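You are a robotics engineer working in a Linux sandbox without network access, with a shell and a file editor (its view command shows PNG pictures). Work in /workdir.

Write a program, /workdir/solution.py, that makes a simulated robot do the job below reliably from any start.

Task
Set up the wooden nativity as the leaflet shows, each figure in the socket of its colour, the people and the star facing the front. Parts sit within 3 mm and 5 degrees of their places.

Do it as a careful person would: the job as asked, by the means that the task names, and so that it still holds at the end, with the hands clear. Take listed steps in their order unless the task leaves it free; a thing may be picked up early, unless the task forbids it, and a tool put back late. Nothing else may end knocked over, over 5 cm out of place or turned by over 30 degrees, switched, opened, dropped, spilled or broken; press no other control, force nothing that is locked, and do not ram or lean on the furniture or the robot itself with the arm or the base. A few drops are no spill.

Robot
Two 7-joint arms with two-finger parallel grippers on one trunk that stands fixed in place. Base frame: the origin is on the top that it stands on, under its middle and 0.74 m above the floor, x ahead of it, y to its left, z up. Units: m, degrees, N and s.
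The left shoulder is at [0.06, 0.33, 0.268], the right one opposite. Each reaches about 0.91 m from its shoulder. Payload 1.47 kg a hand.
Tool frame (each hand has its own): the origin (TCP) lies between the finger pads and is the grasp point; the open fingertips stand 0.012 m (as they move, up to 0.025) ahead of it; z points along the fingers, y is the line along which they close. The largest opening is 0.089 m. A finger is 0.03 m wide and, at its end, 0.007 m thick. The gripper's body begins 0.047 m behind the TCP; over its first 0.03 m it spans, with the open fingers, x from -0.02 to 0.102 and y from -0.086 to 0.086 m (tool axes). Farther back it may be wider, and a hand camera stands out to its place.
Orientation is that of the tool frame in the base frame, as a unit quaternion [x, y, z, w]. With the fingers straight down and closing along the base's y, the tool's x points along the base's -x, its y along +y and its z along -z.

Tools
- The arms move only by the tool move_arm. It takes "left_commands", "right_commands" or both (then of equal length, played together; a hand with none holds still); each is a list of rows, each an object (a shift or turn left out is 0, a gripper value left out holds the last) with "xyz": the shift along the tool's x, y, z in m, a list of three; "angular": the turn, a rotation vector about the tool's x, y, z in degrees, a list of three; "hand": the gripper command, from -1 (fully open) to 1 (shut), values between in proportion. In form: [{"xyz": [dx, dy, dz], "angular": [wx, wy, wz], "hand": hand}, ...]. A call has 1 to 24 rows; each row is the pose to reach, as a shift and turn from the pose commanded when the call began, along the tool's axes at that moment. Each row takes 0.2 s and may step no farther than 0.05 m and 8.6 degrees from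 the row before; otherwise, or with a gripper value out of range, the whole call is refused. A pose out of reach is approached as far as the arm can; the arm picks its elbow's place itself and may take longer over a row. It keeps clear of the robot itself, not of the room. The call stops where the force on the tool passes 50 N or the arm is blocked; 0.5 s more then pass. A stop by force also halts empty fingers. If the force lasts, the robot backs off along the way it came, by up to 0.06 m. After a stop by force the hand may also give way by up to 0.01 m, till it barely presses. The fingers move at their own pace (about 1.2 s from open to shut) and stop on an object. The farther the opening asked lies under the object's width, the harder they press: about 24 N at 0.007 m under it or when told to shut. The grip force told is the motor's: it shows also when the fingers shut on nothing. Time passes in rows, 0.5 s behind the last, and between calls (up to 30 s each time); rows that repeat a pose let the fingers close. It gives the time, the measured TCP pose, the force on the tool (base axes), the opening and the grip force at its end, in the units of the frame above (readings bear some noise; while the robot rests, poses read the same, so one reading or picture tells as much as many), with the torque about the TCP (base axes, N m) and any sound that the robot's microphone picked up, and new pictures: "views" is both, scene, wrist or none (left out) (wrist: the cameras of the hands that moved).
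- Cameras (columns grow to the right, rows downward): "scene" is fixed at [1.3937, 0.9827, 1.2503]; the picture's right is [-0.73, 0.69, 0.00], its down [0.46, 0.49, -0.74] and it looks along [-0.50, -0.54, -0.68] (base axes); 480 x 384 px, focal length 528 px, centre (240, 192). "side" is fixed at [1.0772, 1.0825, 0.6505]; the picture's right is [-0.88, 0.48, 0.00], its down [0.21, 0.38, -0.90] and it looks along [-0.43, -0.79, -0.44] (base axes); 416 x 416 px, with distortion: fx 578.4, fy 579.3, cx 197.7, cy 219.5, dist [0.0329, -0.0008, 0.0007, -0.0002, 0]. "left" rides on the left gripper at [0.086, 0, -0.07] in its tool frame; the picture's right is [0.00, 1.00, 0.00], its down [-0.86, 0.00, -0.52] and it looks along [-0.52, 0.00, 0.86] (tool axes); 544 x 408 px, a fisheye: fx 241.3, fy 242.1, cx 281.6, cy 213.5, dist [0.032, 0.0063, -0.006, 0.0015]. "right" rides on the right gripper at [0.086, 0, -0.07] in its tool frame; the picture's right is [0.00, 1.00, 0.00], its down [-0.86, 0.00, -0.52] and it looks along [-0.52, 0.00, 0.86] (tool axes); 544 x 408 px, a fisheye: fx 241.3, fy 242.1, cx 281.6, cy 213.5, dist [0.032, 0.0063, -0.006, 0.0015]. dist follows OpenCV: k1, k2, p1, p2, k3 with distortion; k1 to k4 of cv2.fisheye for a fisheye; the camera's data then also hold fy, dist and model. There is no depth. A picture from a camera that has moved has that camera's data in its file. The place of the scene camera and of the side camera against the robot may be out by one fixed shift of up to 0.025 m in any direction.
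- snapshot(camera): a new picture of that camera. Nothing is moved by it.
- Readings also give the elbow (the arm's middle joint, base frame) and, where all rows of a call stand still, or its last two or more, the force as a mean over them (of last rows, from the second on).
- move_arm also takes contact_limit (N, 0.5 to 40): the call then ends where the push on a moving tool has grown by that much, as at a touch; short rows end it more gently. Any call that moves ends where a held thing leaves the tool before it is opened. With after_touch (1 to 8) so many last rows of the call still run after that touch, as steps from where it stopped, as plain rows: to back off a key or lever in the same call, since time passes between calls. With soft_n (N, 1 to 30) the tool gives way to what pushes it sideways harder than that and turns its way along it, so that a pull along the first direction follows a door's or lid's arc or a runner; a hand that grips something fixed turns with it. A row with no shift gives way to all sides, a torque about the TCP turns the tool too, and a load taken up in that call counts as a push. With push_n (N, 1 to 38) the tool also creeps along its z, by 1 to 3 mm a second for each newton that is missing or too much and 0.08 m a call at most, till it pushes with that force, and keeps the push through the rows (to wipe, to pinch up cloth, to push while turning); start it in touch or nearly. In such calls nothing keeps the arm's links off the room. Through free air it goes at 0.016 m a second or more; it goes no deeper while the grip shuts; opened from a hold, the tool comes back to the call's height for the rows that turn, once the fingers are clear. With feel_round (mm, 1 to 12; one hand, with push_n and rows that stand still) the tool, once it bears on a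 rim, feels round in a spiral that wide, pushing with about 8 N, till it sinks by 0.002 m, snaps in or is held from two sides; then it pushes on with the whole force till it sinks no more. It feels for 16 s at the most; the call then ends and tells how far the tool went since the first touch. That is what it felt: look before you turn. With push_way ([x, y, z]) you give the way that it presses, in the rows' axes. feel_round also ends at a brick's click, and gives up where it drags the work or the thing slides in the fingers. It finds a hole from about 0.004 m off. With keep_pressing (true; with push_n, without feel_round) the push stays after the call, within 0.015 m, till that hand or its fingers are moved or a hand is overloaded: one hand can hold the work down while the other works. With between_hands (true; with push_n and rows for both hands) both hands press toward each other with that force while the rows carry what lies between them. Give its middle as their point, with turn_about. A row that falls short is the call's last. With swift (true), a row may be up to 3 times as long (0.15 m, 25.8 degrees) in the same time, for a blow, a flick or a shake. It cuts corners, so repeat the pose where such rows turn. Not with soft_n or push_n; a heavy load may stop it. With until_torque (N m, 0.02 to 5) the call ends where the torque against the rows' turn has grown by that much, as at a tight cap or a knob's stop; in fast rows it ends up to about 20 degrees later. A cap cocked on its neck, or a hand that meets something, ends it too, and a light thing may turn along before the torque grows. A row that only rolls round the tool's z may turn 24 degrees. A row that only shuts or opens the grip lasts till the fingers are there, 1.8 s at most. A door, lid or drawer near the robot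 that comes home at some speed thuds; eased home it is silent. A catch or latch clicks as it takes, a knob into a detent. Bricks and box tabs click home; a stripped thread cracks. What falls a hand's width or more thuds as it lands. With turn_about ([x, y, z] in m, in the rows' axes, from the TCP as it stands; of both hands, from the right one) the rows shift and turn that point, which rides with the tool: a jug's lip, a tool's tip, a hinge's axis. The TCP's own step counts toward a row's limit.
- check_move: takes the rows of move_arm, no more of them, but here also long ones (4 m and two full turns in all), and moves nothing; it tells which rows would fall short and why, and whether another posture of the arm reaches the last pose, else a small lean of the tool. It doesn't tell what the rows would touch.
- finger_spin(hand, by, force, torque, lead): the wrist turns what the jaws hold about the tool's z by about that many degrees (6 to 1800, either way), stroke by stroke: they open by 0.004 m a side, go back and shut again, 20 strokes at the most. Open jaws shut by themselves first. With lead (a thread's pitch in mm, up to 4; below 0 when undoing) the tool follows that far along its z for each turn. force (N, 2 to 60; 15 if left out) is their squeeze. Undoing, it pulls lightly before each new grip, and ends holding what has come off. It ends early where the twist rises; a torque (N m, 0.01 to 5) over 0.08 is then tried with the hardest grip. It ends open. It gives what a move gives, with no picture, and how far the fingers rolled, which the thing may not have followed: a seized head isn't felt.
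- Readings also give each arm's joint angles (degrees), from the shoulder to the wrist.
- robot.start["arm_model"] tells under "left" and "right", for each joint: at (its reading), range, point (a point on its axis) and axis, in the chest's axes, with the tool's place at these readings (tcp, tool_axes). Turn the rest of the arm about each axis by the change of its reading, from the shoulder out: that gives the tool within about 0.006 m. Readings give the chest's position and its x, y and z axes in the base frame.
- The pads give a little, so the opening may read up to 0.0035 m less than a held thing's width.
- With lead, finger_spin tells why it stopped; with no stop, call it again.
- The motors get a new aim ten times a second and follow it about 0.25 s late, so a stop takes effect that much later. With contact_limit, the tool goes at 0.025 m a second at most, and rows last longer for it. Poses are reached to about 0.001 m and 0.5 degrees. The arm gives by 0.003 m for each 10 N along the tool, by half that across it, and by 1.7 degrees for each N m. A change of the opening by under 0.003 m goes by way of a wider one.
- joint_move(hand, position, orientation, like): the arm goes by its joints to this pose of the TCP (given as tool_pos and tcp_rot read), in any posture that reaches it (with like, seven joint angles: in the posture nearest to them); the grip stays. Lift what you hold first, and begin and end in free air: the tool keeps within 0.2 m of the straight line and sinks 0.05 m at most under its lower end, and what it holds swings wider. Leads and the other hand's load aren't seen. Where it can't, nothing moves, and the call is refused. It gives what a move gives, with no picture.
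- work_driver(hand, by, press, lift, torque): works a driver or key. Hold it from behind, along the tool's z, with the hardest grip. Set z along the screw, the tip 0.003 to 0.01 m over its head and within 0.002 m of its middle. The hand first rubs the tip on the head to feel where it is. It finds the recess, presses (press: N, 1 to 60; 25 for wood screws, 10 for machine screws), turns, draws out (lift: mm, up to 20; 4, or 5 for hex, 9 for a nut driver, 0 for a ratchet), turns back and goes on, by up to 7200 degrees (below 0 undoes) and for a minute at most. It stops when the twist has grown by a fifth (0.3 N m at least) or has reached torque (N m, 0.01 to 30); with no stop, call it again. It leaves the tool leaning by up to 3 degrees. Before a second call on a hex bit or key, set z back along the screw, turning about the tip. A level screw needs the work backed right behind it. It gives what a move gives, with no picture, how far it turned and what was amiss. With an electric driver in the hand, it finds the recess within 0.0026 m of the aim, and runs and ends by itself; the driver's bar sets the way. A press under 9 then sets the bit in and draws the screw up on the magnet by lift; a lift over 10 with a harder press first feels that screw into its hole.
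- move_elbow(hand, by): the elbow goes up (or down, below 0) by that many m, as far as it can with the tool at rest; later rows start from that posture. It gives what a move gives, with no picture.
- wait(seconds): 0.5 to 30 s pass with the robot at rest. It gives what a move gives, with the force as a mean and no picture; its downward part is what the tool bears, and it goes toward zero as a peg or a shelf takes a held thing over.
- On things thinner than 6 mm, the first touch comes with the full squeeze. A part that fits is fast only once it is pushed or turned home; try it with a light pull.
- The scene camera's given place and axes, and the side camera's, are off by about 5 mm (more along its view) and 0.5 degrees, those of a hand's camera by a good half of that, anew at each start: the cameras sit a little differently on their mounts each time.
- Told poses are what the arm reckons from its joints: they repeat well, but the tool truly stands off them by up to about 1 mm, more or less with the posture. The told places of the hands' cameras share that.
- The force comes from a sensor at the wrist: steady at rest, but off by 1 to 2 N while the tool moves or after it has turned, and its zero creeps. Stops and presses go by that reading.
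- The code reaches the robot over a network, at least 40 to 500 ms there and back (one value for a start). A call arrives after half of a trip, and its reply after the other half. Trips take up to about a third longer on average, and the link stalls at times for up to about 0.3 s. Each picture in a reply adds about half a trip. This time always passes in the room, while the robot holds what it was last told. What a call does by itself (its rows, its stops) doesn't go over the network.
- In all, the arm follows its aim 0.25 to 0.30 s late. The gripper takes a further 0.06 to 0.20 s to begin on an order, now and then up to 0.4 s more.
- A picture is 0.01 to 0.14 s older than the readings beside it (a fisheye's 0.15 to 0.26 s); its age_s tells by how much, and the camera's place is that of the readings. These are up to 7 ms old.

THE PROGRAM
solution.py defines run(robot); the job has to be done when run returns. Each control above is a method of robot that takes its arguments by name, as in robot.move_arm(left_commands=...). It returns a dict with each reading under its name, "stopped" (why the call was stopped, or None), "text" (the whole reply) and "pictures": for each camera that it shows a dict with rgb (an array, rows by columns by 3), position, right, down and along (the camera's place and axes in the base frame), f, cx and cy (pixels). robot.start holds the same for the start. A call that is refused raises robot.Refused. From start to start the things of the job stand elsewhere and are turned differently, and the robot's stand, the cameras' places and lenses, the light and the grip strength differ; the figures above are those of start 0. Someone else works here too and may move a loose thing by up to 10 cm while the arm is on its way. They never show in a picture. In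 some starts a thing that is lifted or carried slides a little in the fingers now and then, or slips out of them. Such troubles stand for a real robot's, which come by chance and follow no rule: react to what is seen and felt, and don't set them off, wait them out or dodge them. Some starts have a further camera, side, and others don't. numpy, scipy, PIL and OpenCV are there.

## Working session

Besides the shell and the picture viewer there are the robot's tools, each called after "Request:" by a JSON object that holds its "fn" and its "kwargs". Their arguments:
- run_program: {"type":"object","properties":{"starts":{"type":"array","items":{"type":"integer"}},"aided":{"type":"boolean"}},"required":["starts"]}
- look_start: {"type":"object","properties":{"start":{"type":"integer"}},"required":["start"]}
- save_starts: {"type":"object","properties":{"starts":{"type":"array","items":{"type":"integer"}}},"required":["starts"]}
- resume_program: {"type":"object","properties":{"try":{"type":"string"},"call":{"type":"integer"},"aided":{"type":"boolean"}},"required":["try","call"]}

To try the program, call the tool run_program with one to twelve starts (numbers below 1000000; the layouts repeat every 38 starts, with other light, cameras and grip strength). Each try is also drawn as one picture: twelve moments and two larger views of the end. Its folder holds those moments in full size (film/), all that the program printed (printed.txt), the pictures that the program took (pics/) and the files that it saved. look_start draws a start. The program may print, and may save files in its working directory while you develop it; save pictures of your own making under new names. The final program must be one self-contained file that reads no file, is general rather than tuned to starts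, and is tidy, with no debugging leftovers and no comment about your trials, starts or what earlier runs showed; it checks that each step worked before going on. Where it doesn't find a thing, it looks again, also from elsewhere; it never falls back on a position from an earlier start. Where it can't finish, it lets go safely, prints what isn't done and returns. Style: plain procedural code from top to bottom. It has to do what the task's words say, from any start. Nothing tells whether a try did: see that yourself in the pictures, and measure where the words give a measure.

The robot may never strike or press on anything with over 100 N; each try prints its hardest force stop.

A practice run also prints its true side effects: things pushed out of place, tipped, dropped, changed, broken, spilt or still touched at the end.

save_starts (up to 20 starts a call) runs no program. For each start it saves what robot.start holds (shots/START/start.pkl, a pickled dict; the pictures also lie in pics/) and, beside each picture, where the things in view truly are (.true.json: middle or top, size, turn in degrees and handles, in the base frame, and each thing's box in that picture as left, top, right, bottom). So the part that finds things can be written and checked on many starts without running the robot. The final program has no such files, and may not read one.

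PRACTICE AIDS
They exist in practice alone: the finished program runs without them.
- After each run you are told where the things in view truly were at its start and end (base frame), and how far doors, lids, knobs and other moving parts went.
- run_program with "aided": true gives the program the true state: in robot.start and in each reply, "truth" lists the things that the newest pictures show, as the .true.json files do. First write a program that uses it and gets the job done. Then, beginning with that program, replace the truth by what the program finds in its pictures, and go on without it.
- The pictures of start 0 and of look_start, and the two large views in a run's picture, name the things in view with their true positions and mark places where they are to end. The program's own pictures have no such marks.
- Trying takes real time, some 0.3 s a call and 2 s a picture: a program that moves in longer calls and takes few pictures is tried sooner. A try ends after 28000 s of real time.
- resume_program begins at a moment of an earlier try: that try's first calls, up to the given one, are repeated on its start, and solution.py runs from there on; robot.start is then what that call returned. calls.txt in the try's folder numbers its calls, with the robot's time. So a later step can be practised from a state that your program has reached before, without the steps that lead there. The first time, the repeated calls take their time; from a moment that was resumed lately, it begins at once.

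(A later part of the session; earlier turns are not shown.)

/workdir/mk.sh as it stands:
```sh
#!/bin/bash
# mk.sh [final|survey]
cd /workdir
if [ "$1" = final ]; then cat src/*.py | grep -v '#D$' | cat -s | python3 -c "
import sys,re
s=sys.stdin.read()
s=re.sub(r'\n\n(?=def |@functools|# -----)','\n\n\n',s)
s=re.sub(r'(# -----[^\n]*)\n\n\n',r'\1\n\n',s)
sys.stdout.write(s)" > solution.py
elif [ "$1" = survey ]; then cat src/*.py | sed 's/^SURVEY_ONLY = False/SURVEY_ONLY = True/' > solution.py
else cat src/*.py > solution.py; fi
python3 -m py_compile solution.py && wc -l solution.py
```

```bash
cd /workdir && cat src/60_look.py src/70_plan.py
```

```text
# ---------------------------------------------------------------- looking

def look(job, arm):
    """A hand's view, once the arm has come fully to rest."""
    take_readings(job, job.robot.wait(seconds=0.5))
    if "truth" in job.robot.start:  #D
        reply = job.robot.snapshot(camera=arm.hand)  #D
        for load in [a.load for a in job.arms.values() if a.load]:  #D
            for t in reply["truth"]:  #D
                if "centre" in t and load.kind.split()[0] in t["name"] and np.linalg.norm(np.array(t["centre"]) * 1000 - moved(load.pose, load.shape.middle)) < 45:  #D
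                    note(job, "  truth", (np.array(t["centre"]) * 1000 - moved(load.pose, load.shape.middle)), t.get("tilt"), tilt(load.pose), t["yaw"], heading(load.pose[:3, 0]))  #D
        return make_view(reply["pictures"][arm.hand], arm.mount, arm.opening, arm.gains)  #D
    picture = job.robot.snapshot(camera=arm.hand)["pictures"][arm.hand]
    return make_view(picture, arm.mount, arm.opening, arm.gains)


def look_from(job, arm, poses, wide=True):
    """Views from those of some poses that the arm can get to; wide takes the fingers out of the way."""
    views = []
    for pose in poses:
        route = find_route(job, arm, [pose])
        if route:
            travel(job, arm, [pose], route)
            if wide and arm.opening < 80 and min(box_clearance(pose, hand_boxes(WIDEST), surroundings(job))) > 20:
                set_fingers(job, arm, WIDEST)
            views.append(look(job, arm))
    return views


def look_at(job, point, side, distance, best_lean=0, wide=True, blocked=lambda eye: 0):
    """A view of a point, with a free hand, from as near to this side of it as can be done.

    blocked gives, for a place of the camera, a cost for what is hidden from there.
    """
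    options = []
    for swing, (lean, dip), farther in itertools.product(
            (0, -20, 20, -45, 45, -75, 75, -120, 120),
            ((0, 0), (-30, 0), (-20, 0), (-10, -4), (20, 6), (35, 6)), (0, 25, 60, 130)):
        tool = tool_pose(point, side + swing, lean)
        tool = tool @ shift(*-moved(CAMERA @ turn(x=-dip), (0, 0, distance + farther)))
        cost = abs(swing) / 15 + farther / 25 + abs(lean - best_lean) / 5 + blocked(moved(tool, CAMERA[:3, 3]))
        options += [(cost + effort(arm, tool) + 1.5 * arm.parked, arm, tool)
                    for arm in job.arms.values() if not arm.load]
    room = surroundings(job)
    for cost, arm, tool in sorted(options, key=lambda option: option[0]):
        if (cost < np.inf and min(box_clearance(tool, hand_boxes(arm.opening), room)) > 14
                and best_posture(arm, [tool], room) is not None):
            make_way(job, arm)
            for view in look_from(job, arm, [tool], wide):
                return view
    raise RuntimeError("there is nowhere to look from")


def survey_views(job, arm):
    """Views of all of the table on one arm's side."""
    side = SIDE[arm.hand]
    return look_from(job, arm, [tool_pose((x, y * side, z), yaw * side) for x, y, z, yaw in (
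        (570, 190, 200, -20), (600, 340, 180, 0), (540, 470, 200, 25), (430, 320, 200, 0), (380, 470, 200, 90))])


def add_thing(job, name, kind, level):
    job.things[name] = Record(name=name, kind=kind, shape=job.shapes[kind], level=level, pose=None)
    return job.things[name]


def update(job, thing, pose):
    """Note where a thing is now.  What stands on the plinth goes along, and the roof is first found on the rack."""
    if thing.kind == "roof" and pose is not None and job.things["rack"].pose is None:
        job.things["rack"].pose = shift(*pose[:2, 3]) @ turn(z=heading(pose[:3, 0]))
    if thing.kind == "plinth" and thing.pose is not None:
        for part in job.parts:
            if part.pose is not None and on_plinth(job, part.pose) and not is_held(job, part):
                part.pose = pose @ inverse(thing.pose) @ part.pose
    thing.pose = pose


def is_held(job, thing):
    return any(arm.load is thing for arm in job.arms.values())


def on_plinth(job, pose):
    x, y, _ = moved(inverse(job.things["plinth"].pose), pose[:3, 3])
    return abs(x) < 160 and abs(y) < 95


def survey(job):
    """Find the plinth and the leaflet, set both cameras right on the plinth, and find the parts."""
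    plinth, leaflet, _ = (add_thing(job, kind, kind, 0) for kind in ("plinth", "leaflet", "rack"))
    high = {hand: [] for hand in HANDS}
    for inward in (0, 70, -60):
        for hand, arm in job.arms.items():
            high[hand] += look_from(job, arm, [tool_pose((540, (300 - inward) * SIDE[hand], 260), 0), tool_pose(
                (510, (240 - inward) * SIDE[hand], 240), 35 * SIDE[hand], -18)])
            if plinth.pose is None and high[hand]:
                plinth.pose = search_plinth(high[hand][-2:])
        leaflet.pose = search_leaflet(leaflet.shape, high["left"], high["right"])
        note(job, "leaflet", leaflet.pose is not None and (leaflet.pose[:3, 3], heading(leaflet.pose[:3, 0])), search_leaflet.info[0])  #D
        note(job, "search plinth", plinth.pose is not None and (plinth.pose[:3, 3], heading(plinth.pose[:3, 0])), search_plinth.info)  #D
        if plinth.pose is not None and leaflet.pose is not None:
            break
    else:
        raise RuntimeError("the plinth or the leaflet is not to be seen")

    views = []
    for hand in ("right", "left"):
        arm, side = job.arms[hand], SIDE[hand]
        make_way(job, arm)
        near = look_from(job, arm, [
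            tool_pose(plinth.pose[:3, 3] + (x, y * side, z), yaw * side, lean) for x, y, z, yaw, lean in (
                (-10, 40, 200, 90, 10), (30, 60, 130, 45, -20), (10, 0, 170, 0, 0), (0, -10, 150, -90, 0))])
        if calibrate(arm, plinth, high[hand][:2] + near, in_the_way(job, plinth)) < 2:
            raise RuntimeError("the plinth is not to be seen well")
        note(job, "mount", hand, arm.rest[2], np.array(arm.rest[1]), abs(arm.rest[0]).max(1))  #D
        views += [make_view(high[hand][0].picture, arm.mount, arm.opening, arm.gains)] + survey_views(job, arm)

    doubtful = []
    if SURVEY_ONLY: return  #D
    for part in sorted(job.parts, key=lambda part: FIND_ORDER.index(part.kind)):
        found = search(job, part, views)
        update(job, part, found and found.pose)
        if not found or found.support < 0.56:
            doubtful.append((part, around(part.pose, 90) if found and found.support > 0.48 else TABLE))
    for part, area in doubtful:
        found = search(job, part, views, area, fallen=True)
        update(job, part, found and found.pose)


def see_plinth(job, view, trust_plinth=False):
    """Make the plinth and this view of it agree, by correcting either the plinth's pose or the view's."""
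    plinth = job.things["plinth"]
    level = shift(*plinth.pose[:2, 3]) @ turn(z=heading(plinth.pose[:3, 0]))
    found = fit(plinth.shape, level, [view], (2, 2, 0.8, 0.25, 0.25, 1), in_the_way(job, plinth),
                reaches=(8, 4, 2))
    note(job, "  plinth", found.change, found.support, round(found.count))  #D
    if found.count < 45:
        return
    if found.support < 0.3:
        job.plinth_in_doubt = True
        raise RuntimeError("the plinth is no longer where it was")
    if trust_plinth:
        view.pose = plinth.pose @ inverse(found.pose) @ view.pose
    else:
        update(job, plinth, found.pose)


def find_plinth_again(job):
    """Look for the plinth round where it was, by the sockets that still show."""
    plinth = job.things["plinth"]
    for side in (0, -50, 50):
        view = look_at(job, plinth.pose[:3, 3], heading(-plinth.pose[:3, 1]) + side, 300)
        former = plinth.pose
        for pose in (former, search_plinth([view], least=0)):
            update(job, plinth, pose)
            found = fit(plinth.shape, pose, [view], (3, 3, 0, 0, 0, 2), in_the_way(job, plinth), reaches=(8, 4, 3))
            update(job, plinth, found.pose if found.support > 0.5 else former)
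            if found.support > 0.5:
                job.plinth_in_doubt = False
                return
    raise RuntimeError("the plinth is not to be seen")


def around(pose, distance):
    return pose[0, 3] - distance, pose[0, 3] + distance, pose[1, 3] - distance, pose[1, 3] + distance


def places(job, part):
    """The poses in which a part is where the leaflet shows it."""
    plinth = job.things["plinth"].pose
    under = [job.things[name].pose[:3, 3] - moved(plinth, job.things[name].place) for name in part.under]
    place = shift(*np.mean(under or [np.zeros(3)], axis=0)[:2]) @ plinth @ shift(*part.place)
    return [place @ turn(z=yaw) for yaw in range(0, 360, LOOKS_THE_SAME_AFTER.get(part.kind, 360))]


def off_its_place(job, part):
    """How far a part is from its place, and how far it is turned against it."""
    distance, angle = min((gap(part.pose, place) for place in places(job, part)), key=lambda off: off[1])
    return distance, tilt(part.pose) if part.kind == "post" else angle


def is_loose(job, part):
    return part.pose is not None and off_its_place(job, part)[0] > 5


def see_again(job, part, view):
    """Fit a part where it is believed to be; sure tells that it is there, and not raised or tilted."""
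    found = refit(job, part, part.pose, [view], seated=off_its_place(job, part)[0] < 3)
    starts = [shift(z=height) @ part.pose for height in (6, 12)]
    starts += [shift(z=5) @ part.pose @ turn(*lean) for lean in ring(0, 0, min(12, 500 / part.shape.radius), 4)]
    askew = [fit(part.shape, start, [view], (1, 1, 3, 4, 4, 2), in_the_way(job, part)) for start in starts]
    rival = max([other.support for other in askew if sum(gap(other.pose, part.pose)) > 5], default=0)
    found.there = found.support > 0.42 and found.count > 30
    found.sure = found.there and found.support > max(0.45, rival + (0.04 if part.in_doubt else -0.12))
    note(job, "  see", part.name, found.pose[:3, 3] - part.pose[:3, 3], turn_between(part.pose, found.pose), "sup", found.support, round(found.count), "plain", found.plain, "rival", rival)  #D
    if found.plain < 3 or part.kind == "post":
        found.pose[:3, :3] = part.pose[:3, :3]
    return found


def hunt(job, part):
    """Find a part, standing or fallen, from several sides: first round where it was, then anywhere."""
    for _ in range(3):
        views, found = [], None
        if part.pose is not None:
            middle, swing = moved(part.pose, part.shape.middle), job.random.uniform(-15, 15) * min(part.mishaps + 1, 4)
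            for side in (-100, 0, 100):
                views.append(look_at(job, middle, side + swing, 140 + abs(swing) + part.shape.radius, -20))
                if on_plinth(job, part.pose):
                    see_plinth(job, views[-1], trust_plinth=len(views) > 1)
            found = search(job, part, views, around(part.pose, 130 + part.shape.radius), fallen=True)
            if found and gap(found.pose, part.pose, part.shape.middle)[0] < 60:
                update(job, part, found.pose)
                part.has_dropped = False
                for other in missing_neighbours(job, part, views):
                    found = search(job, other, views, around(other.pose, 150), fallen=True)
                    other.pose = found and found.pose
                return
        for arm in job.arms.values():
            if not found:
                make_way(job, arm)
                views += survey_views(job, arm)
                found = search(job, part, views, fallen=True)
        if not found:
            break
        part.pose = found.pose
    raise RuntimeError(f"the {part.name} is not to be seen")


def missing_neighbours(job, part, views):
    """The loose parts round this one that some views show to be no longer where they were."""
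    near = [other for other in job.parts if other is not part and is_loose(job, other)
            and gap(other.pose, part.pose)[0] < 170 + other.shape.radius]
    fits = [fit(other.shape, other.pose, views, (2, 2, 0, 0, 0, 0), in_the_way(job, other)) for other in near]
    note(job, "  neighbours", *[f"{p.name[:8]} {f.support:.2f}/{f.count:.0f}" for p, f in zip(near, fits) if f.support < 0.35 and f.count > 30])  #D
    return [other for other, found in zip(near, fits) if found.count > 60 and found.support < 0.25]


def locate(job, part):
    """Look closely at a part, till it is sure where it is and, if any side shows it, which way it faces."""
    views, swings, plainest = [], iter((120, -120, 60, -60, 180, 30)), 0
    hunted = part.pose is None or is_fallen(part.pose) or part.has_dropped
    if hunted:
        hunt(job, part)
    while len(views) < 6 and not is_fallen(part.pose):
        middle = moved(part.pose, part.shape.middle)
        front = heading(-part.pose[:3, 1]) if part.kind in MARKED or on_plinth(job, part.pose) else 0
        if any(squareness(view.pose[:3, 3], middle, front) > 0.9 for view in views):
            front += next(swings)
        lean = -30 if part.kind in PEOPLE + ("manger", "baby", "star") else 0
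        views.append(look_at(job, middle, front, max(140, 2 * part.shape.radius), lean, wide=False,
                             blocked=lambda eye: 30 * (1 - squareness(eye, middle, front)) * (part.kind in PEOPLE)))
        if on_plinth(job, part.pose):
            see_plinth(job, views[-1])
        found = see_again(job, part, views[-1])
        if found.sure or (found.there and hunted):
            part.pose = found.pose if found.plain > plainest else taken_to(part.pose, found.pose)
            plainest = max(plainest, found.plain)
            if plainest > (20 if part.kind in PEOPLE else 3):
                break
        elif not hunted:
            hunt(job, part)
            views, hunted, plainest = [], True, 0


def squareness(eye, point, side):
    """How squarely an eye is on this side of a point, from -1 to 1."""
    return unit((eye - point) * (1, 1, 0)) @ bearing(side)


# ---------------------------------------------------------------- choosing grips

def pinch(point, depth, width, sides, cost=0.0, slack=9):
    """Where a part can be pinched.

    The fingertips go depth past the point, opened by slack more than the width there.  sides are
    the directions that the hand's camera may be in, and cost tells how much less good the pinch is.
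    """
    return Record(point=point, depth=depth, width=width, sides=sides, cost=cost, opening=width + slack)


# The people are eight-sided to the touch, and sit most firmly with their flats on the pads.
ALL_ROUND, FLATS, ACROSS_X, ACROSS_Y = range(0, 360, 15), np.arange(22.5, 360, 45), (90, 270), (0, 180)
PINCHES = {
    **{name: [pinch((0, 0, 28), 10, 24.2, FLATS), pinch((0, 0, 28), 10, 24.2, ALL_ROUND, 1.5)] for name in PEOPLE},
    "ox": [pinch((-1, 0, 32), 10, 14, ACROSS_Y)],
    "donkey": [pinch((1, 0, 32), 10, 14, ACROSS_Y)],
    "llama": [pinch((1, 0, 32), 10, 14, ACROSS_Y), pinch((4, 0, 48), 10, 14, ACROSS_Y, 0.5)],
    "manger": [pinch((0, 0, 23), 7, 24, ACROSS_X), pinch((0, 0, 23), 7, 38, ACROSS_Y, 0.5)],
    "baby": [pinch((0, 0, 9.3), 3, 16, ACROSS_X), pinch((0, 0, 9.3), 3, 32, ACROSS_Y, 3)],
    "fence": [pinch((0, 0, 48), 12, 8, ACROSS_Y)],
    "wall": [pinch((0, 0, 84), 16, 8, ACROSS_Y)],
    "post": [pinch((0, 0, 76), 14, 16, ALL_ROUND)],
    "gable": [pinch((0, 0, 28), 12, 14, ACROSS_Y)],
    "star": [pinch((0, 0, 29), 7, 5, ACROSS_Y)]}
# Further pinches, for a part that has fallen or is hemmed in.
SPARE_PINCHES = {
    **{name: [pinch((0, 0, z), 10, 24.2, ALL_ROUND, 1) for z in (7, 16)] for name in PEOPLE},
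    **{name: [pinch((x, y, 35), 8, width, ACROSS_X, 1, slack) for y in (-3, 3)]
       + [pinch((0, 0, 6), 6, 42, ACROSS_X, 1, 16), pinch((0, 0, 6), 6, 18, ACROSS_Y, 1)]
       for name, x, width, slack in (("ox", 2.4, 45.8, 9), ("donkey", -3.3, 45.7, 9), ("llama", -2.2, 35.4, 23))},
    "manger": [pinch((x, 0, z), 8, 38, ACROSS_Y) for x in (-6, 6) for z in (7, 22)]
              + [pinch((0, y, z), 8, 24, ACROSS_X) for y in (-11, 11) for z in (7, 22)],
    "baby": [pinch((x, 0, z), 3, 31.2, ACROSS_Y, 1) for x in (-3, 3) for z in (5, 9.3)],
    "fence": [pinch((0, y, 42), 5, 56, ACROSS_X, 1) for y in (-2, 2)] + [pinch((0, 0, 9), 9, 8, ACROSS_Y, 1)],
    "post": [pinch((0, 0, z), 7, 16, ALL_ROUND, 1) for z in (10, 42, 58, 93)] + [pinch((0, 0, 108), 7, 6, ALL_ROUND, 3)],
    "gable": [pinch((0, 0, 48), 6, 5.6, ALL_ROUND, 2)] + [pinch((x, 0, 18), 10, 14, ACROSS_Y, 2) for x in (-30, 30)],
    "star": [pinch((0, 0, 8), 6, 16.6, ALL_ROUND), pinch((0, 0, 8), 3, 16.6, ALL_ROUND, 3, 5),
             pinch((0, 0, 33.3), 4, 29.5, ACROSS_X, 2)]}
ABOVE = 65
DETOUR = 3
SIDEWAYS = -0.75  # A hand that leans more than this comes in along its fingers, not from above.
SCOOP = Record(depth=16, slope=36, wide=22, narrow=7)
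# The plates: the pose of their middle plane, their half length and half breadth, and their thickness.
PLATES = {"roof": (shift(z=3), 98, 47, 6), "wall": (shift(z=49) @ turn(x=90), 80, 49, 8)}


@functools.cache
def grips_of(kind, spare):
    """The ways to hold a kind of part: the tool's pose in the part's frame, the width, the opening, and a cost."""
    grips = rim_grips(*PLATES[kind]) if kind == "roof" or (kind == "wall" and spare) else []
    for at in PINCHES.get(kind, []) + SPARE_PINCHES.get(kind, []) * spare:
        spots = list(itertools.product((0, -8, 8), (at.depth, at.depth / 2))) + [(-11.5, 3), (11.5, 3)] * spare
        for side, lean, (aside, past) in itertools.product(at.sides, range(-180, 180, 15), spots):
            grips.append(Record(pose=tool_pose(at.point, side, lean) @ shift(aside, 0, past - fingertip(at.width)),
                                width=at.width, opening=at.opening, length=0,
                                cost=at.cost + (aside / 8) ** 2 + 2 - 2 * past / at.depth))
    return grips


def rim_grips(plane, long, broad, width):
    """A plate is broader than the hand opens, so it is pinched by its rim; length is how far it then juts out."""
    spots, grips = np.mgrid[0.5 - long:long, 0.5 - broad:broad, :1].reshape(3, -1).T, []
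    for angle, aside in itertools.product(range(0, 360, 15), range(-98, 99, 7)):
        ahead, across = bearing(angle), bearing(angle + 90)
        reaches = spots[abs(spots @ across - aside) < 15] @ ahead
        area = (reaches < reaches.min(initial=200) + SCOOP.depth).sum()
        if area > 220:
            for way in (1, -1):
                pose = shift(*aside * across + (reaches.min() - 0.5 + SCOOP.depth - fingertip(width)) * ahead)
                pose[:3, :3] = np.c_[way * across, way * UP, ahead]
                grips.append(Record(pose=plane @ pose, width=width, opening=width + SCOOP.narrow,
                                    length=(spots @ ahead).max() - reaches.min(),
                                    cost=abs(aside) / 25 + (480 - area) / 120))
    return grips


def way_in(pose, grip):
    """The poses of the tool, each with its opening, that lead into a grip on a part in this pose.

    The fingers shut at the fourth.  Those that follow, if any, bring the hand into a plate's plane.
    """
    tool = pose @ grip.pose
    if not grip.length and tool[2, 2] > SIDEWAYS:
        return [(shift(z=up) @ tool @ shift(z=-back), grip.opening) for up, back in ((35, 40), (0, 40), (0, 20), (0, 0))]
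    if not grip.length:
        way = unit(UP - tool[2, 1] * tool[:3, 1] - tool[2, 1] ** 2 * tool[:3, 2])
        return [(shift(*way * back) @ tool, grip.opening) for back in (ABOVE, 40, 20, 0)]
    rim = moved(tool, (0, 0, fingertip(grip.width) - SCOOP.depth))
    ahead, face = tool[:3, 2], tool[:3, 1] * np.sign(tool[2, 1])
    lift = np.interp(rim[2] - 65 * ahead[2], (8, 20, 45, 80), (48, 36, 36, 0))
    if not lift or face[2] < 0.8:
        return [(tool @ shift(z=-back), grip.opening) for back in (40, 27, 14, 0)]
    # Near the table the hand has to slope: one finger goes under the rim and tips the plate up.
    axis, slope, steps = np.cross(face, ahead), SCOOP.slope + np.degrees(np.arcsin(ahead[2])), []
    for share, under in ((0, 2), (0.33, 0), (0.67, 0), (1, 0)):
        slack = SCOOP.wide + share ** 2 * (SCOOP.narrow - SCOOP.wide)
        tipped = about(rim + grip.length * ahead, axis * share * np.degrees(lift / (grip.length + 15)))
        sloped = about(rim, axis * (1 - share) * slope)
        steps.append((tipped @ sloped @ shift(*face * (slack / 2 - under)) @ tool, grip.width + slack))
    tool, opening = steps[0]
    return [(shift(z=up) @ tool @ shift(z=-back), opening) for up, back in ((30, 35), (0, 35), (0, 15))] + steps


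def lift_of(grip):
    return 40 if grip.length else ABOVE


def lifted(pose, grip):
    """The tool's pose with the part held clear above this pose."""
    return shift(z=lift_of(grip)) @ way_in(pose, grip)[-1][0]


def effort(arm, tools):
    """How awkward poses of the tool are for an arm; infinite where they are out of its reach."""
    lean = np.degrees(np.arccos(np.clip(-tools[..., 2, 2], -1, 1)))
    spans = tools[..., :3, 3] - arm.points[1]
    backwards = -(unit(spans * (1, 1, 0)) * tools[..., :3, 0]).sum(-1)
    reach = stretch(arm, tools)
    cost = lean / 20 + (lean / 70) ** 4 + abs(spans[..., 1]) / 400 + np.maximum(backwards + 0.3, 0)
    cost += np.maximum(reach - 590, 0) / 15 + np.maximum(230 - reach, 0) / 20
    return np.where((reach < 640) & (tools[..., 1, 3] * SIDE[arm.hand] > -270), cost, np.inf)


def crowding(part, pose, grip, room, margin=1.5):
    """How tight it is for the hand on its way into a grip; infinite where it would touch."""
    own, steps = Record(cloud=moved(pose, part.shape.cloud), slabs=[]), way_in(pose, grip)
    floor, least = own.cloud[:, 2].min() * (own.cloud[:, 2].min() < 10), 8
    for tool, opening in steps[::-1]:
        boxes = hand_boxes(opening)
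        apart, above = box_clearance(tool, boxes, room)
        beside, height = box_clearance(tool, boxes, own)
        if min(apart, above + 0.5, height - floor + 0.5) < margin or (beside < 2 and not grip.length):
            return np.inf
        least = min(least, apart)
    if not grip.length and not is_fallen(pose) and steps[-1][0][2, 2] > SIDEWAYS:
        least = min(least, *[box_clearance(shift(z=up) @ steps[-1][0], hand_boxes(grip.width), room)[0] for up in (30, 60)])
    return (8 - least) / 2 if least > margin else np.inf


def tool_path(pose, grip):
    return [tool for tool, _ in way_in(pose, grip)] + [lifted(pose, grip)]


def posture_cost(arm, tools, room):
    """How awkward the easiest posture for some poses of the tool is; infinite where there is none."""
    posture = best_posture(arm, tools, room)
    return np.inf if posture is None else abs(posture[2]) // 25 / 2 + brushing(arm, posture, room)[0] // 5


def guessed_costs(job, pose, grips, room, steepest):
    """For each arm and grip: the least that it can cost on a part in this pose."""
    tools = pose @ np.array([grip.pose for grip in grips])
    openings = np.array([grip.opening for grip in grips])
    tips = tools[:, :3, 3] + tools[:, :3, 2] * fingertip(openings)[:, None]
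    lowest = tips[:, 2] - 15 * abs(tools[:, 2, 0]) - (openings / 2 + 6.5) * abs(tools[:, 2, 1]) * (openings > 18)
    body = tools[:, 2] @ np.transpose([(-59, 0, -77, 1), (108, 0, -61, 1), (-65, 0, -270, 1), (65, 0, -270, 1)])
    fit_for_use = (tools[:, 2, 2] < steepest) & (lowest > ground(room, tips, rim=-20))
    fit_for_use &= (body.min(1) > 0) | [grip.length > 0 for grip in grips]
    costs = np.where(fit_for_use, [grip.cost / 2 + 1 for grip in grips], np.inf)
    return np.concatenate([costs + effort(arm, shift(z=ABOVE) @ tools) for arm in job.arms.values()])


def first_move(job, part, goals, stands, room, spare=False):
    """The first move of the easiest way to one of some goals, directly or by way of one stand.

    costs holds, for each pose, what each arm's grips cost there.  These begin as guesses, and only
    those on the way that looks easiest are worked out, till that way has no guess left in it.
    """
    poses, grips = [part.pose] + goals + stands, grips_of(part.kind, spare)
    costs = np.array([guessed_costs(job, pose, grips, room, 0.1 if spare or part.kind == "roof" else -0.45)
                      + gap(part.pose, pose)[1] / 180 + gap(goals[0], pose)[0] / 400 for pose in poses], np.float32)
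    costs += job.random.random(costs.shape[1]) * max(part.mishaps - 1, 0)
    ends = 1 + len(goals)
    costs[1:ends] += [[DETOUR * (gap(goal, goals[0])[0] > 1)] for goal in goals]
    for rows, pose in ((np.s_[:1], part.pose), (np.s_[1:ends], shift(z=1000) @ goals[0])) * spare:
        for number in np.unique(np.flatnonzero(np.isfinite(costs[rows]).any(0)) % len(grips)):
            if crowding(part, pose, grips[number], room) == np.inf:
                costs[rows, number::len(grips)] = np.inf
    useful = np.isfinite(costs[:ends]).any(0)
    choices = list(itertools.compress(itertools.product(job.arms.values(), grips), useful))
    costs, known = costs[:, useful], set()
    while choices and len(known) < 6000:
        last = costs[1:ends].min(0)
        choice, total = (costs[0] + last).argmin(), (costs[0] + last).min()
        way = [(0, choice), (1 + costs[1:ends, choice].argmin(), choice)]
        if stands and total > costs[0].min() + last.min() + DETOUR:
            there, onward = costs[0] + costs[ends:], costs[ends:] + last
            totals = there.min(1) + onward.min(1) + DETOUR
            if totals.min() < total:
                stand, total = totals.argmin(), totals.min()
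                choice, second = there[stand].argmin(), onward[stand].argmin()
                way = [(0, choice), (1 + costs[1:ends, second].argmin(), second),
                       (ends + stand, second), (ends + stand, choice)]
        if total == np.inf:
            break
        if known.issuperset(way):
            (arm, grip), end = choices[choice], way[-1][0]
            job.info = len(known), total, [crowding(part, poses[p], choices[c][1], room) for p, c in way]  #D
            return Record(part=part, arm=arm, grip=grip, goal=poses[end], number=end - 1, final=False,
                          steps=[step for pose, choice in way for step in way_in(poses[pose], choices[choice][1])])
        pose, choice = next(step for step in way if step not in known)
        known.add((pose, choice))
        arm, grip = choices[choice]
        costs[pose, choice] += crowding(part, poses[pose], grip, room) - 1
        if costs[pose, choice] < np.inf:
            costs[pose, choice] += posture_cost(arm, tool_path(poses[pose], grip), room)
    return None


def free_stands(job, part, lying=False):
    """Free poses in which a part can be left for a while; a plate that lies has to jut out over an edge."""
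    room, plinth = surroundings(job, part), job.things["plinth"].pose
    spots, step = [*moved(plinth, FREE_SPOTS), *job.vacated, *plinth[:3, 3] + TABLE_SPOTS], 45
    if part.kind == "roof" or (part.kind == "wall" and lying):
        spots, step = np.r_[moved(plinth, PLINTH_EDGE_SPOTS), moved(job.things["rack"].pose, RACK_SPOTS)], 15
    rests = [np.eye(4)]
    if lying and part.kind != "roof":
        rolls = {"manger": (90, 270), "baby": (90, 270), "angel": range(0, 360, 30)}.get(part.kind, (0, 180))
        rests = [turn(x=90) @ turn(z=roll) for roll in rolls]
        if min(abs(rest[2, :3] - part.pose[2, :3]).max() for rest in rests) > 0.2 and part.kind not in PLATES:
            rests.append(taken_to(part.pose, np.eye(4)))
        rests = [rest @ shift(*-part.shape.middle) for rest in rests]
        rests = [shift(z=-moved(rest, part.shape.solid)[..., 2].min()) @ rest for rest in rests]
    poses = [shift(*spot) @ turn(z=yaw) @ rest for spot in spots for yaw in range(0, 360, step) for rest in rests]
    gaps = [box_clearance(pose, load_box(part.shape), room) for pose in poses]
    return [pose for pose, (apart, above) in zip(poses, gaps) if apart > 8 and above > -2]


def plan_for(job, part, room):
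    """How to take a part to its place, or else to where it can be gripped anew; or None.

    A fallen part may have to be let go a little above its stand, where the fingers reach below it.
    """
    goals, stands = places(job, part), free_stands(job, part)
    if is_fallen(part.pose) and part.kind not in PLATES:
        stands += [shift(z=7) @ pose for pose in stands if part.kind == "baby"]
        beds = [shift(z=up) @ pose for pose in free_stands(job, part, lying=True) for up in (0, 7)]
        plan = (first_move(job, part, goals + stands, [], room, spare=True)
                or first_move(job, part, goals + stands, list(job.random.permutation(beds)[:140]), room, spare=True))
    else:
        plan = (first_move(job, part, goals, stands, room)
                or first_move(job, part, goals, free_stands(job, part, part.kind in PLATES), room, spare=True))
    if plan:
        plan.final = plan.number < len(goals)
    return plan


def plan_to_make_room(job, part):
    """How to move aside the loose part that hems this one in the most; or None."""
    loose = [other for other in job.parts if other is not part and is_loose(job, other)
             and other.kind != "roof" and not is_fallen(other.pose)]
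    wish = plan_for(job, part, surroundings(job, part, *loose))
    if not wish or not loose:
        return None

    def nearness(other):
        room = Record(cloud=moved(other.pose, other.shape.cloud), slabs=[])
        return min(box_clearance(tool, hand_boxes(opening), room)[0] for tool, opening in wish.steps)

    other = min(loose, key=lambda other: (nearness(other) > 1.5, gap(other.pose, part.pose, part.shape.middle)[0]))
    stands = [pose for pose in free_stands(job, other)[::-1] if min(gap(pose, tool)[0] for tool, _ in wish.steps) > 90]
    return first_move(job, other, stands, [], surroundings(job, other)) if stands else None
```

```bash
cd /workdir && ./mk.sh && cat dev/sv.py && cat dev/pl.py && ls runs | tail -30
```

```text
2221 solution.py
exec(open('/workdir/dev/lib.py').read())
# sv.py RUN... : replay the survey from recorded pictures
def replay(run):
    s=int(run.split('start')[1]);st=pickle.load(open(f'/workdir/runs/{run}/first.pkl','rb'))
    job=newjob(None,0);job.arms={h:make_arm(st,h) for h in HANDS};take_readings(job,st)
    pics={h:[loadpic(f) for c,hh,f in sorted(runpics(run))[:26] if hh==h] for h in HANDS}
    def look_from(job,arm,poses):
        out=[]
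        for T in poses:
            C=T@CAMERA;p=min(pics[arm.hand],key=lambda p:np.linalg.norm(np.array(p['position'])*1000-C[:3,3])+100*np.linalg.norm(p['along']-C[:3,2]))
            out.append(make_view(p,arm.mount,88.8,arm.gains))
        return out
    G=globals();G['look_from']=look_from;G['make_way']=lambda *a:None
    res={}
    def spy(job,thing,views,*a,**k):
        f=search0(job,thing,views,*a,**k);res[thing.name]=(f,job.last);job.views=views;return f
    G['search']=spy;t=time.time();survey0(job);tr=truth_of(s);line=f"{run} {time.time()-t:.0f}s pl {gap(job.things['plinth'].pose,tr['plinth'][0])[0]:.1f}"
    for p in job.parts:
        f,l=res[p.name];d=min([gap(l.pose,T)[0] for T in tr.get(p.kind,[])] or [0])
        if not f or d>3.5 or l.support<.48: line+=f" | {p.name}{'' if f else ' NONE'} d{d:.0f} s{l.support:.2f} c{l.colour:.1f}"
    print(line,flush=True)
    pickle.dump(({n:t.pose for n,t in job.things.items()},[(v.picture,v.pose,[a.gains for a in job.arms.values()]) for v in job.views],{n:(l.pose,l.support,l.colour,l.count,l.plain) for n,(f,l) in res.items()}),open(f'/workdir/dev/sv_{run}.pkl','wb'))
search0=search
for r in sys.argv[1:]:
    try: replay(r)
    except RuntimeError as e: print(r,e)
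exec(open('/workdir/dev/lib.py').read())
for run in sys.argv[2:]:
    L=open(f'/workdir/runs/{run}/log.txt').read().split('\n')
    for name in sys.argv[1].split(','):
        i=next(i for i,l in enumerate(L) if f'===== {name} 0' in l);l=next(l for l in L[i:] if '  plan' in l)
        job=job_at(run,'plan',t=float(l.split()[0]));part=job.things[name];t=time.time()
        p=plan_for(job,part,surroundings(job,part))
        print(run,name,' '.join(l.split()[2:])[:0],'||',p.arm.hand,p.final,p.grip.width,p.grip.pose[:3,3],p.grip.pose[:3,2],p.grip.pose[:3,0],np.array(job.info[2]),round(time.time()-t,1))
023_start165
024_start159
024_start162
025_start167
025_start170
025_start171
025_start174
025_start175
025_start201
026_start174
027_start176
027_start177
027_start178
027_start179
027_start208
027_start212
028_start180
028_start183
028_start184
028_start185
028_start186
028_start187
028_start188
028_start189
029_start185
030_start180
031_start304
031_start311
031_start318
031_start325
```

```bash
cd /workdir && export OMP_NUM_THREADS=1 OPENBLAS_NUM_THREADS=1 && (timeout 550 python3 dev/sv.py 027_start176 027_start177 027_start178 027_start179 027_start208 027_start212 025_start167 > /tmp/sv1.txt 2>&1 & timeout 550 python3 dev/sv.py 028_start180 028_start183 028_start184 028_start185 028_start186 028_start187 028_start188 > /tmp/sv2.txt 2>&1; wait); cat /tmp/sv1.txt /tmp/sv2.txt
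```

```text
027_start176 51s pl 1.9
027_start177 36s pl 0.8
027_start178 36s pl 0.9
027_start179 37s pl 0.8
027_start208 99s pl 1.8
027_start212 74s pl 1.4
025_start167 108s pl 1.3
028_start180 33s pl 1.1
028_start183 37s pl 1.6
028_start184 36s pl 1.3
028_start185 82s pl 0.9
028_start186 41s pl 1.2
028_start187 38s pl 1.4
028_start188 36s pl 1.4
```

```bash
cd /workdir && export OMP_NUM_THREADS=1 OPENBLAS_NUM_THREADS=1 && (timeout 550 python3 dev/pl.py "manger,baby,mother,ox,wall,left fence,right post,roof,gable,star,llama,angel,green king" 027_start176 > /tmp/sv1.txt 2>&1 & timeout 550 python3 dev/pl.py "manger,baby,father,donkey,wall,right fence,left post,roof,gable,star,llama,red king,purple king" 028_start187 > /tmp/sv2.txt 2>&1; wait); cat /tmp/sv1.txt /tmp/sv2.txt
```

```text
027_start176 manger  || left True 24 [-0.    0.   40.91] [ 0. -0. -1.] [0. 1. 0.] [0. 0.] 0.1
027_start176 baby  || left True 16 [ 0.   -0.   32.79] [-0.  0. -1.] [-0. -1.  0.] [0.   2.58] 0.2
027_start176 mother  || left True 24.2 [-0.   -0.   42.91] [ 0.  0. -1.] [-0.92  0.38  0.  ] [1.07 0.39] 0.7
027_start176 ox  || left True 14 [-1.   -0.   46.97] [ 0.  0. -1.] [-1.  0.  0.] [1.95 0.  ] 0.1
027_start176 wall  || right True 8 [ 0.    0.   92.78] [ 0. -0. -1.] [1. 0. 0.] [0. 0.] 0.1
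027_start176 left fence  || right True 8 [-0.   -0.   60.78] [ 0.  0. -1.] [-1.  0.  0.] [0. 0.] 0.1
027_start176 right post  || right True 16 [ 0.    0.   86.99] [ 0. -0. -1.] [1. 0. 0.] [0. 0.] 0.6
027_start176 roof  || right True 6 [-106.68    0.      3.  ] [1. 0. 0.] [-0. -1.  0.] [0.   1.55] 0.3
027_start176 gable  || right True 14 [11.08  0.   38.45] [-0.26 -0.   -0.97] [ 0.97 -0.   -0.26] [0. 0.] 0.1
027_start176 star  || right True 5 [-0.   -0.   46.63] [ 0.  0. -1.] [-1.  0.  0.] [0. 0.] 0.1
027_start176 llama  || left True 14 [ 4.   -0.   62.97] [ 0.  0. -1.] [-1.  0.  0.] [0.   2.09] 0.2
027_start176 angel  || left True 24.2 [ 0.   -8.   47.91] [-0.  0. -1.] [-0. -1.  0.] [0.   2.99] 1.5
027_start176 green king  || left True 24.2 [ 5.66 -5.66 42.91] [-0. -0. -1.] [ 0.71 -0.71  0.  ] [0.   0.34] 1.4
028_start187 manger  || left True 24 [ 0.   -0.   40.91] [-0.  0. -1.] [-0. -1.  0.] [0. 0.] 0.1
028_start187 baby  || left True 16 [ 0.   -0.   31.29] [-0.  0. -1.] [-0. -1.  0.] [0.   3.15] 0.2
028_start187 father  || left True 24.2 [ 7.39 -3.06 42.91] [ 0.  0. -1.] [-0.92  0.38  0.  ] [0. 0.] 0.8
028_start187 donkey  || left True 14 [ 1.   -0.   46.97] [ 0.  0. -1.] [-1.  0.  0.] [0. 0.] 0.1
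028_start187 wall  || right True 8 [ 0.    0.   92.78] [ 0. -0. -1.] [1. 0. 0.] [0. 0.] 0.1
028_start187 right fence  || right True 8 [-0.   -0.   60.78] [ 0.  0. -1.] [-1.  0.  0.] [0. 0.] 0.1
028_start187 left post  || right True 16 [ 0.    0.   86.99] [ 0. -0. -1.] [1. 0. 0.] [0. 0.] 0.7
028_start187 roof  || right True 6 [-110.08  -13.98    3.  ] [ 0.97 -0.26  0.  ] [-0.26 -0.97  0.  ] [0.   2.36] 2.4
028_start187 gable  || right True 14 [ 0.    0.   40.97] [ 0. -0. -1.] [1. 0. 0.] [0. 0.] 0.1
028_start187 star  || right True 5 [-0.   -0.   46.63] [ 0.  0. -1.] [-1.  0.  0.] [0. 0.] 0.2
028_start187 llama  || left True 14 [ 4.   -0.   62.97] [ 0.  0. -1.] [-1.  0.  0.] [0.   1.86] 0.4
028_start187 red king  || left True 24.2 [-3.06 -7.39 42.91] [-0.  0. -1.] [-0.38 -0.92  0.  ] [0.   2.27] 1.4
028_start187 purple king  || left True 24.2 [ 0.    0.   42.91] [-0. -0. -1.] [ 0.92 -0.38  0.  ] [0. 0.] 1.2
```

Request:
{"fn": "run_program", "kwargs": {"starts": [190,191,192,193,194,195]}}

```text
start 190: the program ran to its end; ended at 986 s after 593 calls; force stops 0; side effects: none; picture: runs/032_start190/film.png
truly, at the start (base frame, m): nativity plinth middle [0.513, 0.065, 0.01], turned 90.0 degrees; painted back wall middle [0.428, -0.267, 0.057], turned 90.0 degrees; little fence middle [0.478, -0.317, 0.036], turned 90.0 degrees; stable post middle [0.453, -0.377, 0.066], turned 90.0 degrees; little fence middle [0.478, -0.217, 0.036], turned 90.0 degrees; stable post middle [0.452, -0.157, 0.066], turned 90.0 degrees; straw roof middle [0.615, -0.266, 0.031], turned 90.0 degrees; flowered gable middle [0.351, -0.26, 0.027], turned -81.0 degrees; gilt star middle [0.509, -0.151, 0.03], turned -59.0 degrees; mother figure middle [0.513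, 0.37, 0.042], turned 90.0 degrees; father figure middle [0.462, 0.459, 0.042], turned 113.0 degrees; angel figure middle [0.452, 0.295, 0.042], turned 90.0 degrees; red king figure middle [0.529, 0.444, 0.042], turned 87.0 degrees; green king figure middle [0.453, 0.37, 0.042], turned 90.0 degrees; purple king figure middle [0.513, 0.295, 0.042], turned 90.0 degrees; llama figure middle [0.573, 0.447, 0.044], turned 90.0 degrees
truly, at the end (base frame, m): nativity plinth middle [0.514, 0.066, 0.01], turned 90.0 degrees; painted back wall middle [0.436, 0.066, 0.057], turned 90.0 degrees; little fence middle [0.436, -0.056, 0.036], turned 90.0 degrees; stable post middle [0.506, -0.006, 0.066], turned 94.0 degrees; little fence middle [0.435, 0.187, 0.036], turned 90.0 degrees; stable post middle [0.506, 0.137, 0.066], turned 90.0 degrees; straw roof middle [0.474, 0.066, 0.109], turned 90.0 degrees; flowered gable middle [0.507, 0.066, 0.139], turned 90.0 degrees; gilt star middle [0.507, 0.067, 0.176], turned -90.0 degrees; mother figure middle [0.474, 0.024, 0.042], turned 90.0 degrees; father figure middle [0.474, 0.106, 0.042], turned 90.0 degrees; angel figure middle [0.569, 0.018, 0.042], turned 90.0 degrees; red king figure middle [0.57, 0.106, 0.042], turned 90.0 degrees; green king figure middle [0.57, 0.151, 0.042], turned 91.0 degrees; purple king figure middle [0.57, 0.196, 0.042], turned 90.0 degrees; llama figure middle [0.569, -0.051, 0.044], turned 90.0 degrees
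The nativity is set up.

start 191: the program ran to its end; ended at 3965 s after 1787 calls; force stops 0; side effects: none; picture: runs/032_start191/film.png
truly, at the start (base frame, m): nativity plinth middle [0.536, 0.042, 0.01], turned -178.0 degrees; painted back wall middle [0.431, -0.255, 0.057], turned 90.0 degrees; little fence middle [0.481, -0.305, 0.036], turned 90.0 degrees; stable post middle [0.455, -0.365, 0.066], turned 90.0 degrees; little fence middle [0.481, -0.205, 0.036], turned 90.0 degrees; stable post middle [0.455, -0.145, 0.066], turned 90.0 degrees; straw roof middle [0.618, -0.255, 0.031], turned 90.0 degrees; flowered gable middle [0.71, -0.261, 0.027], turned -100.0 degrees; gilt star middle [0.531, -0.155, 0.03], turned 90.0 degrees; mother figure middle [0.505, 0.369, 0.042], turned 90.0 degrees; father figure middle [0.445, 0.444, 0.042], turned 90.0 degrees; angel figure middle [0.445, 0.294, 0.042], turned 90.0 degrees; red king figure middle [0.505, 0.444, 0.042], turned 90.0 degrees; green king figure middle [0.445, 0.369, 0.042], turned 90.0 degrees; purple king figure middle [0.506, 0.294, 0.042], turned 90.0 degrees; llama figure middle [0.565, 0.446, 0.044], turned 90.0 degrees
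truly, at the end (base frame, m): nativity plinth middle [0.536, 0.042, 0.01], turned -178.0 degrees; painted back wall middle [0.539, -0.036, 0.057], turned -178.0 degrees; little fence middle [0.66, -0.033, 0.036], turned 2.0 degrees; stable post middle [0.608, 0.036, 0.066], turned 90.0 degrees; little fence middle [0.417, -0.04, 0.036], turned 2.0 degrees; stable post middle [0.464, 0.032, 0.066], turned 82.0 degrees; straw roof middle [0.617, -0.248, 0.031], turned 90.0 degrees; flowered gable middle [0.71, -0.261, 0.027], turned -100.0 degrees; gilt star middle [0.531, -0.155, 0.03], turned 90.0 degrees; mother figure middle [0.578, 0.003, 0.042], turned -178.0 degrees; father figure middle [0.496, 0.0, 0.042], turned -178.0 degrees; angel figure middle [0.582, 0.098, 0.042], turned -178.0 degrees; red king figure middle [0.494, 0.096, 0.042], turned -178.0 degrees; green king figure middle [0.449, 0.095, 0.042], turned -178.0 degrees; purple king figure middle [0.404, 0.094, 0.042], turned -178.0 degrees; llama figure middle [0.65, 0.102, 0.044], turned -178.0 degrees
roof: it is no longer where it was
Not done: roof, gable, star

start 192: the program ran to its end; ended at 967 s after 609 calls; force stops 0; side effects: none; picture: runs/032_start192/film.png
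truly, at the start (base frame, m): nativity plinth middle [0.463, 0.015, 0.01], turned 90.0 degrees; painted back wall middle [0.378, -0.312, 0.057], turned 93.0 degrees; little fence middle [0.431, -0.36, 0.036], turned 93.0 degrees; stable post middle [0.408, -0.421, 0.066], turned 93.0 degrees; little fence middle [0.426, -0.26, 0.036], turned 93.0 degrees; stable post middle [0.396, -0.201, 0.066], turned 93.0 degrees; straw roof middle [0.565, -0.302, 0.031], turned 93.0 degrees; flowered gable middle [0.665, -0.222, 0.027], turned -93.0 degrees; gilt star middle [0.473, -0.207, 0.03], turned 93.0 degrees; mother figure middle [0.463, 0.32, 0.042], turned 90.0 degrees; father figure middle [0.403, 0.395, 0.042], turned 90.0 degrees; angel figure middle [0.402, 0.245, 0.042], turned 90.0 degrees; red king figure middle [0.476, 0.38, 0.042], turned -77.0 degrees; green king figure middle [0.403, 0.32, 0.042], turned 90.0 degrees; purple king figure middle [0.463, 0.245, 0.042], turned 90.0 degrees; llama figure middle [0.523, 0.397, 0.044], turned 90.0 degrees
truly, at the end (base frame, m): nativity plinth middle [0.463, 0.015, 0.01], turned 90.0 degrees; painted back wall middle [0.385, 0.016, 0.057], turned 90.0 degrees; little fence middle [0.386, -0.105, 0.036], turned 90.0 degrees; stable post middle [0.456, -0.056, 0.066], turned 94.0 degrees; little fence middle [0.385, 0.137, 0.036], turned 90.0 degrees; stable post middle [0.455, 0.087, 0.066], turned 84.0 degrees; straw roof middle [0.423, 0.015, 0.109], turned 90.0 degrees; flowered gable middle [0.456, 0.016, 0.139], turned 90.0 degrees; gilt star middle [0.457, 0.016, 0.176], turned 90.0 degrees; mother figure middle [0.423, -0.025, 0.042], turned 90.0 degrees; father figure middle [0.424, 0.056, 0.042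], turned 90.0 degrees; angel figure middle [0.519, -0.033, 0.042], turned 90.0 degrees; red king figure middle [0.52, 0.055, 0.042], turned 90.0 degrees; green king figure middle [0.52, 0.1, 0.042], turned 90.0 degrees; purple king figure middle [0.52, 0.146, 0.042], turned 90.0 degrees; llama figure middle [0.519, -0.102, 0.044], turned 90.0 degrees
The nativity is set up.

start 193: the program ran to its end; ended at 988 s after 642 calls; force stops 0; side effects: none; picture: runs/032_start193/film.png
truly, at the start (base frame, m): nativity plinth middle [0.513, 0.015, 0.01], turned 90.0 degrees; painted back wall middle [0.431, -0.305, 0.057], turned 90.0 degrees; little fence middle [0.481, -0.355, 0.036], turned 90.0 degrees; stable post middle [0.455, -0.415, 0.066], turned 90.0 degrees; little fence middle [0.481, -0.255, 0.036], turned 90.0 degrees; stable post middle [0.455, -0.195, 0.066], turned 90.0 degrees; straw roof middle [0.618, -0.305, 0.031], turned 90.0 degrees; flowered gable middle [0.531, -0.335, 0.035], turned 90.0 degrees; gilt star middle [0.531, -0.205, 0.03], turned 90.0 degrees; mother figure middle [0.513, 0.32, 0.042], turned 90.0 degrees; father figure middle [0.453, 0.395, 0.042], turned 90.0 degrees; angel figure middle [0.452, 0.245, 0.042], turned 90.0 degrees; red king figure middle [0.533, 0.397, 0.042], turned -48.0 degrees; green king figure middle [0.453, 0.32, 0.042], turned 90.0 degrees; purple king figure middle [0.513, 0.245, 0.042], turned 90.0 degrees; llama figure middle [0.573, 0.397, 0.044], turned 90.0 degrees
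truly, at the end (base frame, m): nativity plinth middle [0.514, 0.015, 0.01], turned 90.0 degrees; painted back wall middle [0.436, 0.015, 0.057], turned 90.0 degrees; little fence middle [0.436, 0.137, 0.036], turned 90.0 degrees; stable post middle [0.506, -0.057, 0.066], turned 104.0 degrees; little fence middle [0.436, -0.105, 0.036], turned 90.0 degrees; stable post middle [0.506, 0.087, 0.066], turned 92.0 degrees; straw roof middle [0.474, 0.016, 0.109], turned 90.0 degrees; flowered gable middle [0.505, 0.015, 0.139], turned 90.0 degrees; gilt star middle [0.506, 0.015, 0.176], turned 90.0 degrees; mother figure middle [0.474, -0.026, 0.042], turned 90.0 degrees; father figure middle [0.474, 0.056, 0.042], turned 89.0 degrees; angel figure middle [0.569, -0.033, 0.042], turned 91.0 degrees; red king figure middle [0.57, 0.055, 0.042], turned 90.0 degrees; green king figure middle [0.57, 0.101, 0.042], turned 90.0 degrees; purple king figure middle [0.57, 0.146, 0.042], turned 89.0 degrees; llama figure middle [0.57, -0.102, 0.044], turned 90.0 degrees
The nativity is set up.

start 194: the program ran to its end; ended at 1322 s after 647 calls; force stops 0; side effects: none; picture: runs/032_start194/film.png
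truly, at the start (base frame, m): nativity plinth middle [0.513, -0.035, 0.01], turned 90.0 degrees; painted back wall middle [0.425, -0.344, 0.057], turned 87.0 degrees; little fence middle [0.472, -0.396, 0.036], turned 87.0 degrees; stable post middle [0.443, -0.455, 0.066], turned 87.0 degrees; little fence middle [0.477, -0.297, 0.036], turned 87.0 degrees; stable post middle [0.454, -0.235, 0.066], turned 87.0 degrees; straw roof middle [0.611, -0.353, 0.031], turned 87.0 degrees; flowered gable middle [0.465, -0.544, 0.027], turned 20.0 degrees; gilt star middle [0.529, -0.249, 0.03], turned 87.0 degrees; mother figure middle [0.513, 0.27, 0.042], turned 90.0 degrees; father figure middle [0.453, 0.345, 0.042], turned 90.0 degrees; angel figure middle [0.452, 0.195, 0.042], turned 90.0 degrees; red king figure middle [0.513, 0.345, 0.042], turned 90.0 degrees; green king figure middle [0.453, 0.27, 0.042], turned 90.0 degrees; purple king figure middle [0.513, 0.195, 0.042], turned 90.0 degrees; llama figure middle [0.573, 0.347, 0.044], turned 90.0 degrees
truly, at the end (base frame, m): nativity plinth middle [0.513, -0.036, 0.01], turned 90.0 degrees; painted back wall middle [0.436, -0.035, 0.057], turned 90.0 degrees; little fence middle [0.435, 0.086, 0.036], turned 90.0 degrees; stable post middle [0.506, 0.036, 0.066], turned 78.0 degrees; little fence middle [0.436, -0.157, 0.036], turned 90.0 degrees; stable post middle [0.505, -0.108, 0.066], turned 102.0 degrees; straw roof middle [0.474, -0.035, 0.109], turned 90.0 degrees; flowered gable middle [0.506, -0.035, 0.139], turned 90.0 degrees; gilt star middle [0.506, -0.035, 0.176], turned 90.0 degrees; mother figure middle [0.473, -0.077, 0.042], turned 91.0 degrees; father figure middle [0.473, 0.005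, 0.042], turned 90.0 degrees; angel figure middle [0.569, -0.084, 0.042], turned 91.0 degrees; red king figure middle [0.57, 0.004, 0.042], turned 90.0 degrees; green king figure middle [0.57, 0.049, 0.042], turned 90.0 degrees; purple king figure middle [0.569, 0.094, 0.042], turned 90.0 degrees; llama figure middle [0.57, -0.152, 0.044], turned 90.0 degrees
The nativity is set up.

start 195: the program ran to its end; ended at 990 s after 610 calls; force stops 0; side effects: none; picture: runs/032_start195/film.png
truly, at the start (base frame, m): nativity plinth middle [0.513, -0.035, 0.01], turned 90.0 degrees; painted back wall middle [0.451, -0.365, 0.057], turned 96.0 degrees; little fence middle [0.506, -0.41, 0.036], turned 96.0 degrees; stable post middle [0.486, -0.472, 0.066], turned 96.0 degrees; little fence middle [0.496, -0.31, 0.036], turned 96.0 degrees; stable post middle [0.464, -0.253, 0.066], turned 96.0 degrees; straw roof middle [0.637, -0.346, 0.031], turned 96.0 degrees; flowered gable middle [0.554, -0.385, 0.035], turned 96.0 degrees; gilt star middle [0.541, -0.256, 0.03], turned 96.0 degrees; mother figure middle [0.513, 0.27, 0.042], turned 90.0 degrees; father figure middle [0.472, 0.357, 0.042], turned -152.0 degrees; angel figure middle [0.452, 0.195, 0.042], turned 90.0 degrees; red king figure middle [0.513, 0.345, 0.042], turned 90.0 degrees; green king figure middle [0.453, 0.27, 0.042], turned 90.0 degrees; purple king figure middle [0.513, 0.195, 0.042], turned 90.0 degrees; llama figure middle [0.573, 0.347, 0.044], turned 90.0 degrees
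truly, at the end (base frame, m): nativity plinth middle [0.513, -0.035, 0.01], turned 90.0 degrees; painted back wall middle [0.435, -0.035, 0.057], turned 90.0 degrees; little fence middle [0.436, -0.156, 0.036], turned 90.0 degrees; stable post middle [0.506, -0.107, 0.066], turned 82.0 degrees; little fence middle [0.435, 0.086, 0.036], turned 90.0 degrees; stable post middle [0.506, 0.037, 0.066], turned 83.0 degrees; straw roof middle [0.474, -0.034, 0.109], turned 90.0 degrees; flowered gable middle [0.506, -0.034, 0.139], turned 90.0 degrees; gilt star middle [0.506, -0.034, 0.176], turned 90.0 degrees; mother figure middle [0.473, -0.076, 0.042], turned 90.0 degrees; father figure middle [0.473, 0.005, 0.042], turned 89.0 degrees; angel figure middle [0.569, -0.083, 0.042], turned 91.0 degrees; red king figure middle [0.57, 0.005, 0.042], turned 90.0 degrees; green king figure middle [0.57, 0.05, 0.042], turned 90.0 degrees; purple king figure middle [0.57, 0.095, 0.042], turned 90.0 degrees; llama figure middle [0.57, -0.152, 0.044], turned 90.0 degrees
The nativity is set up.
```

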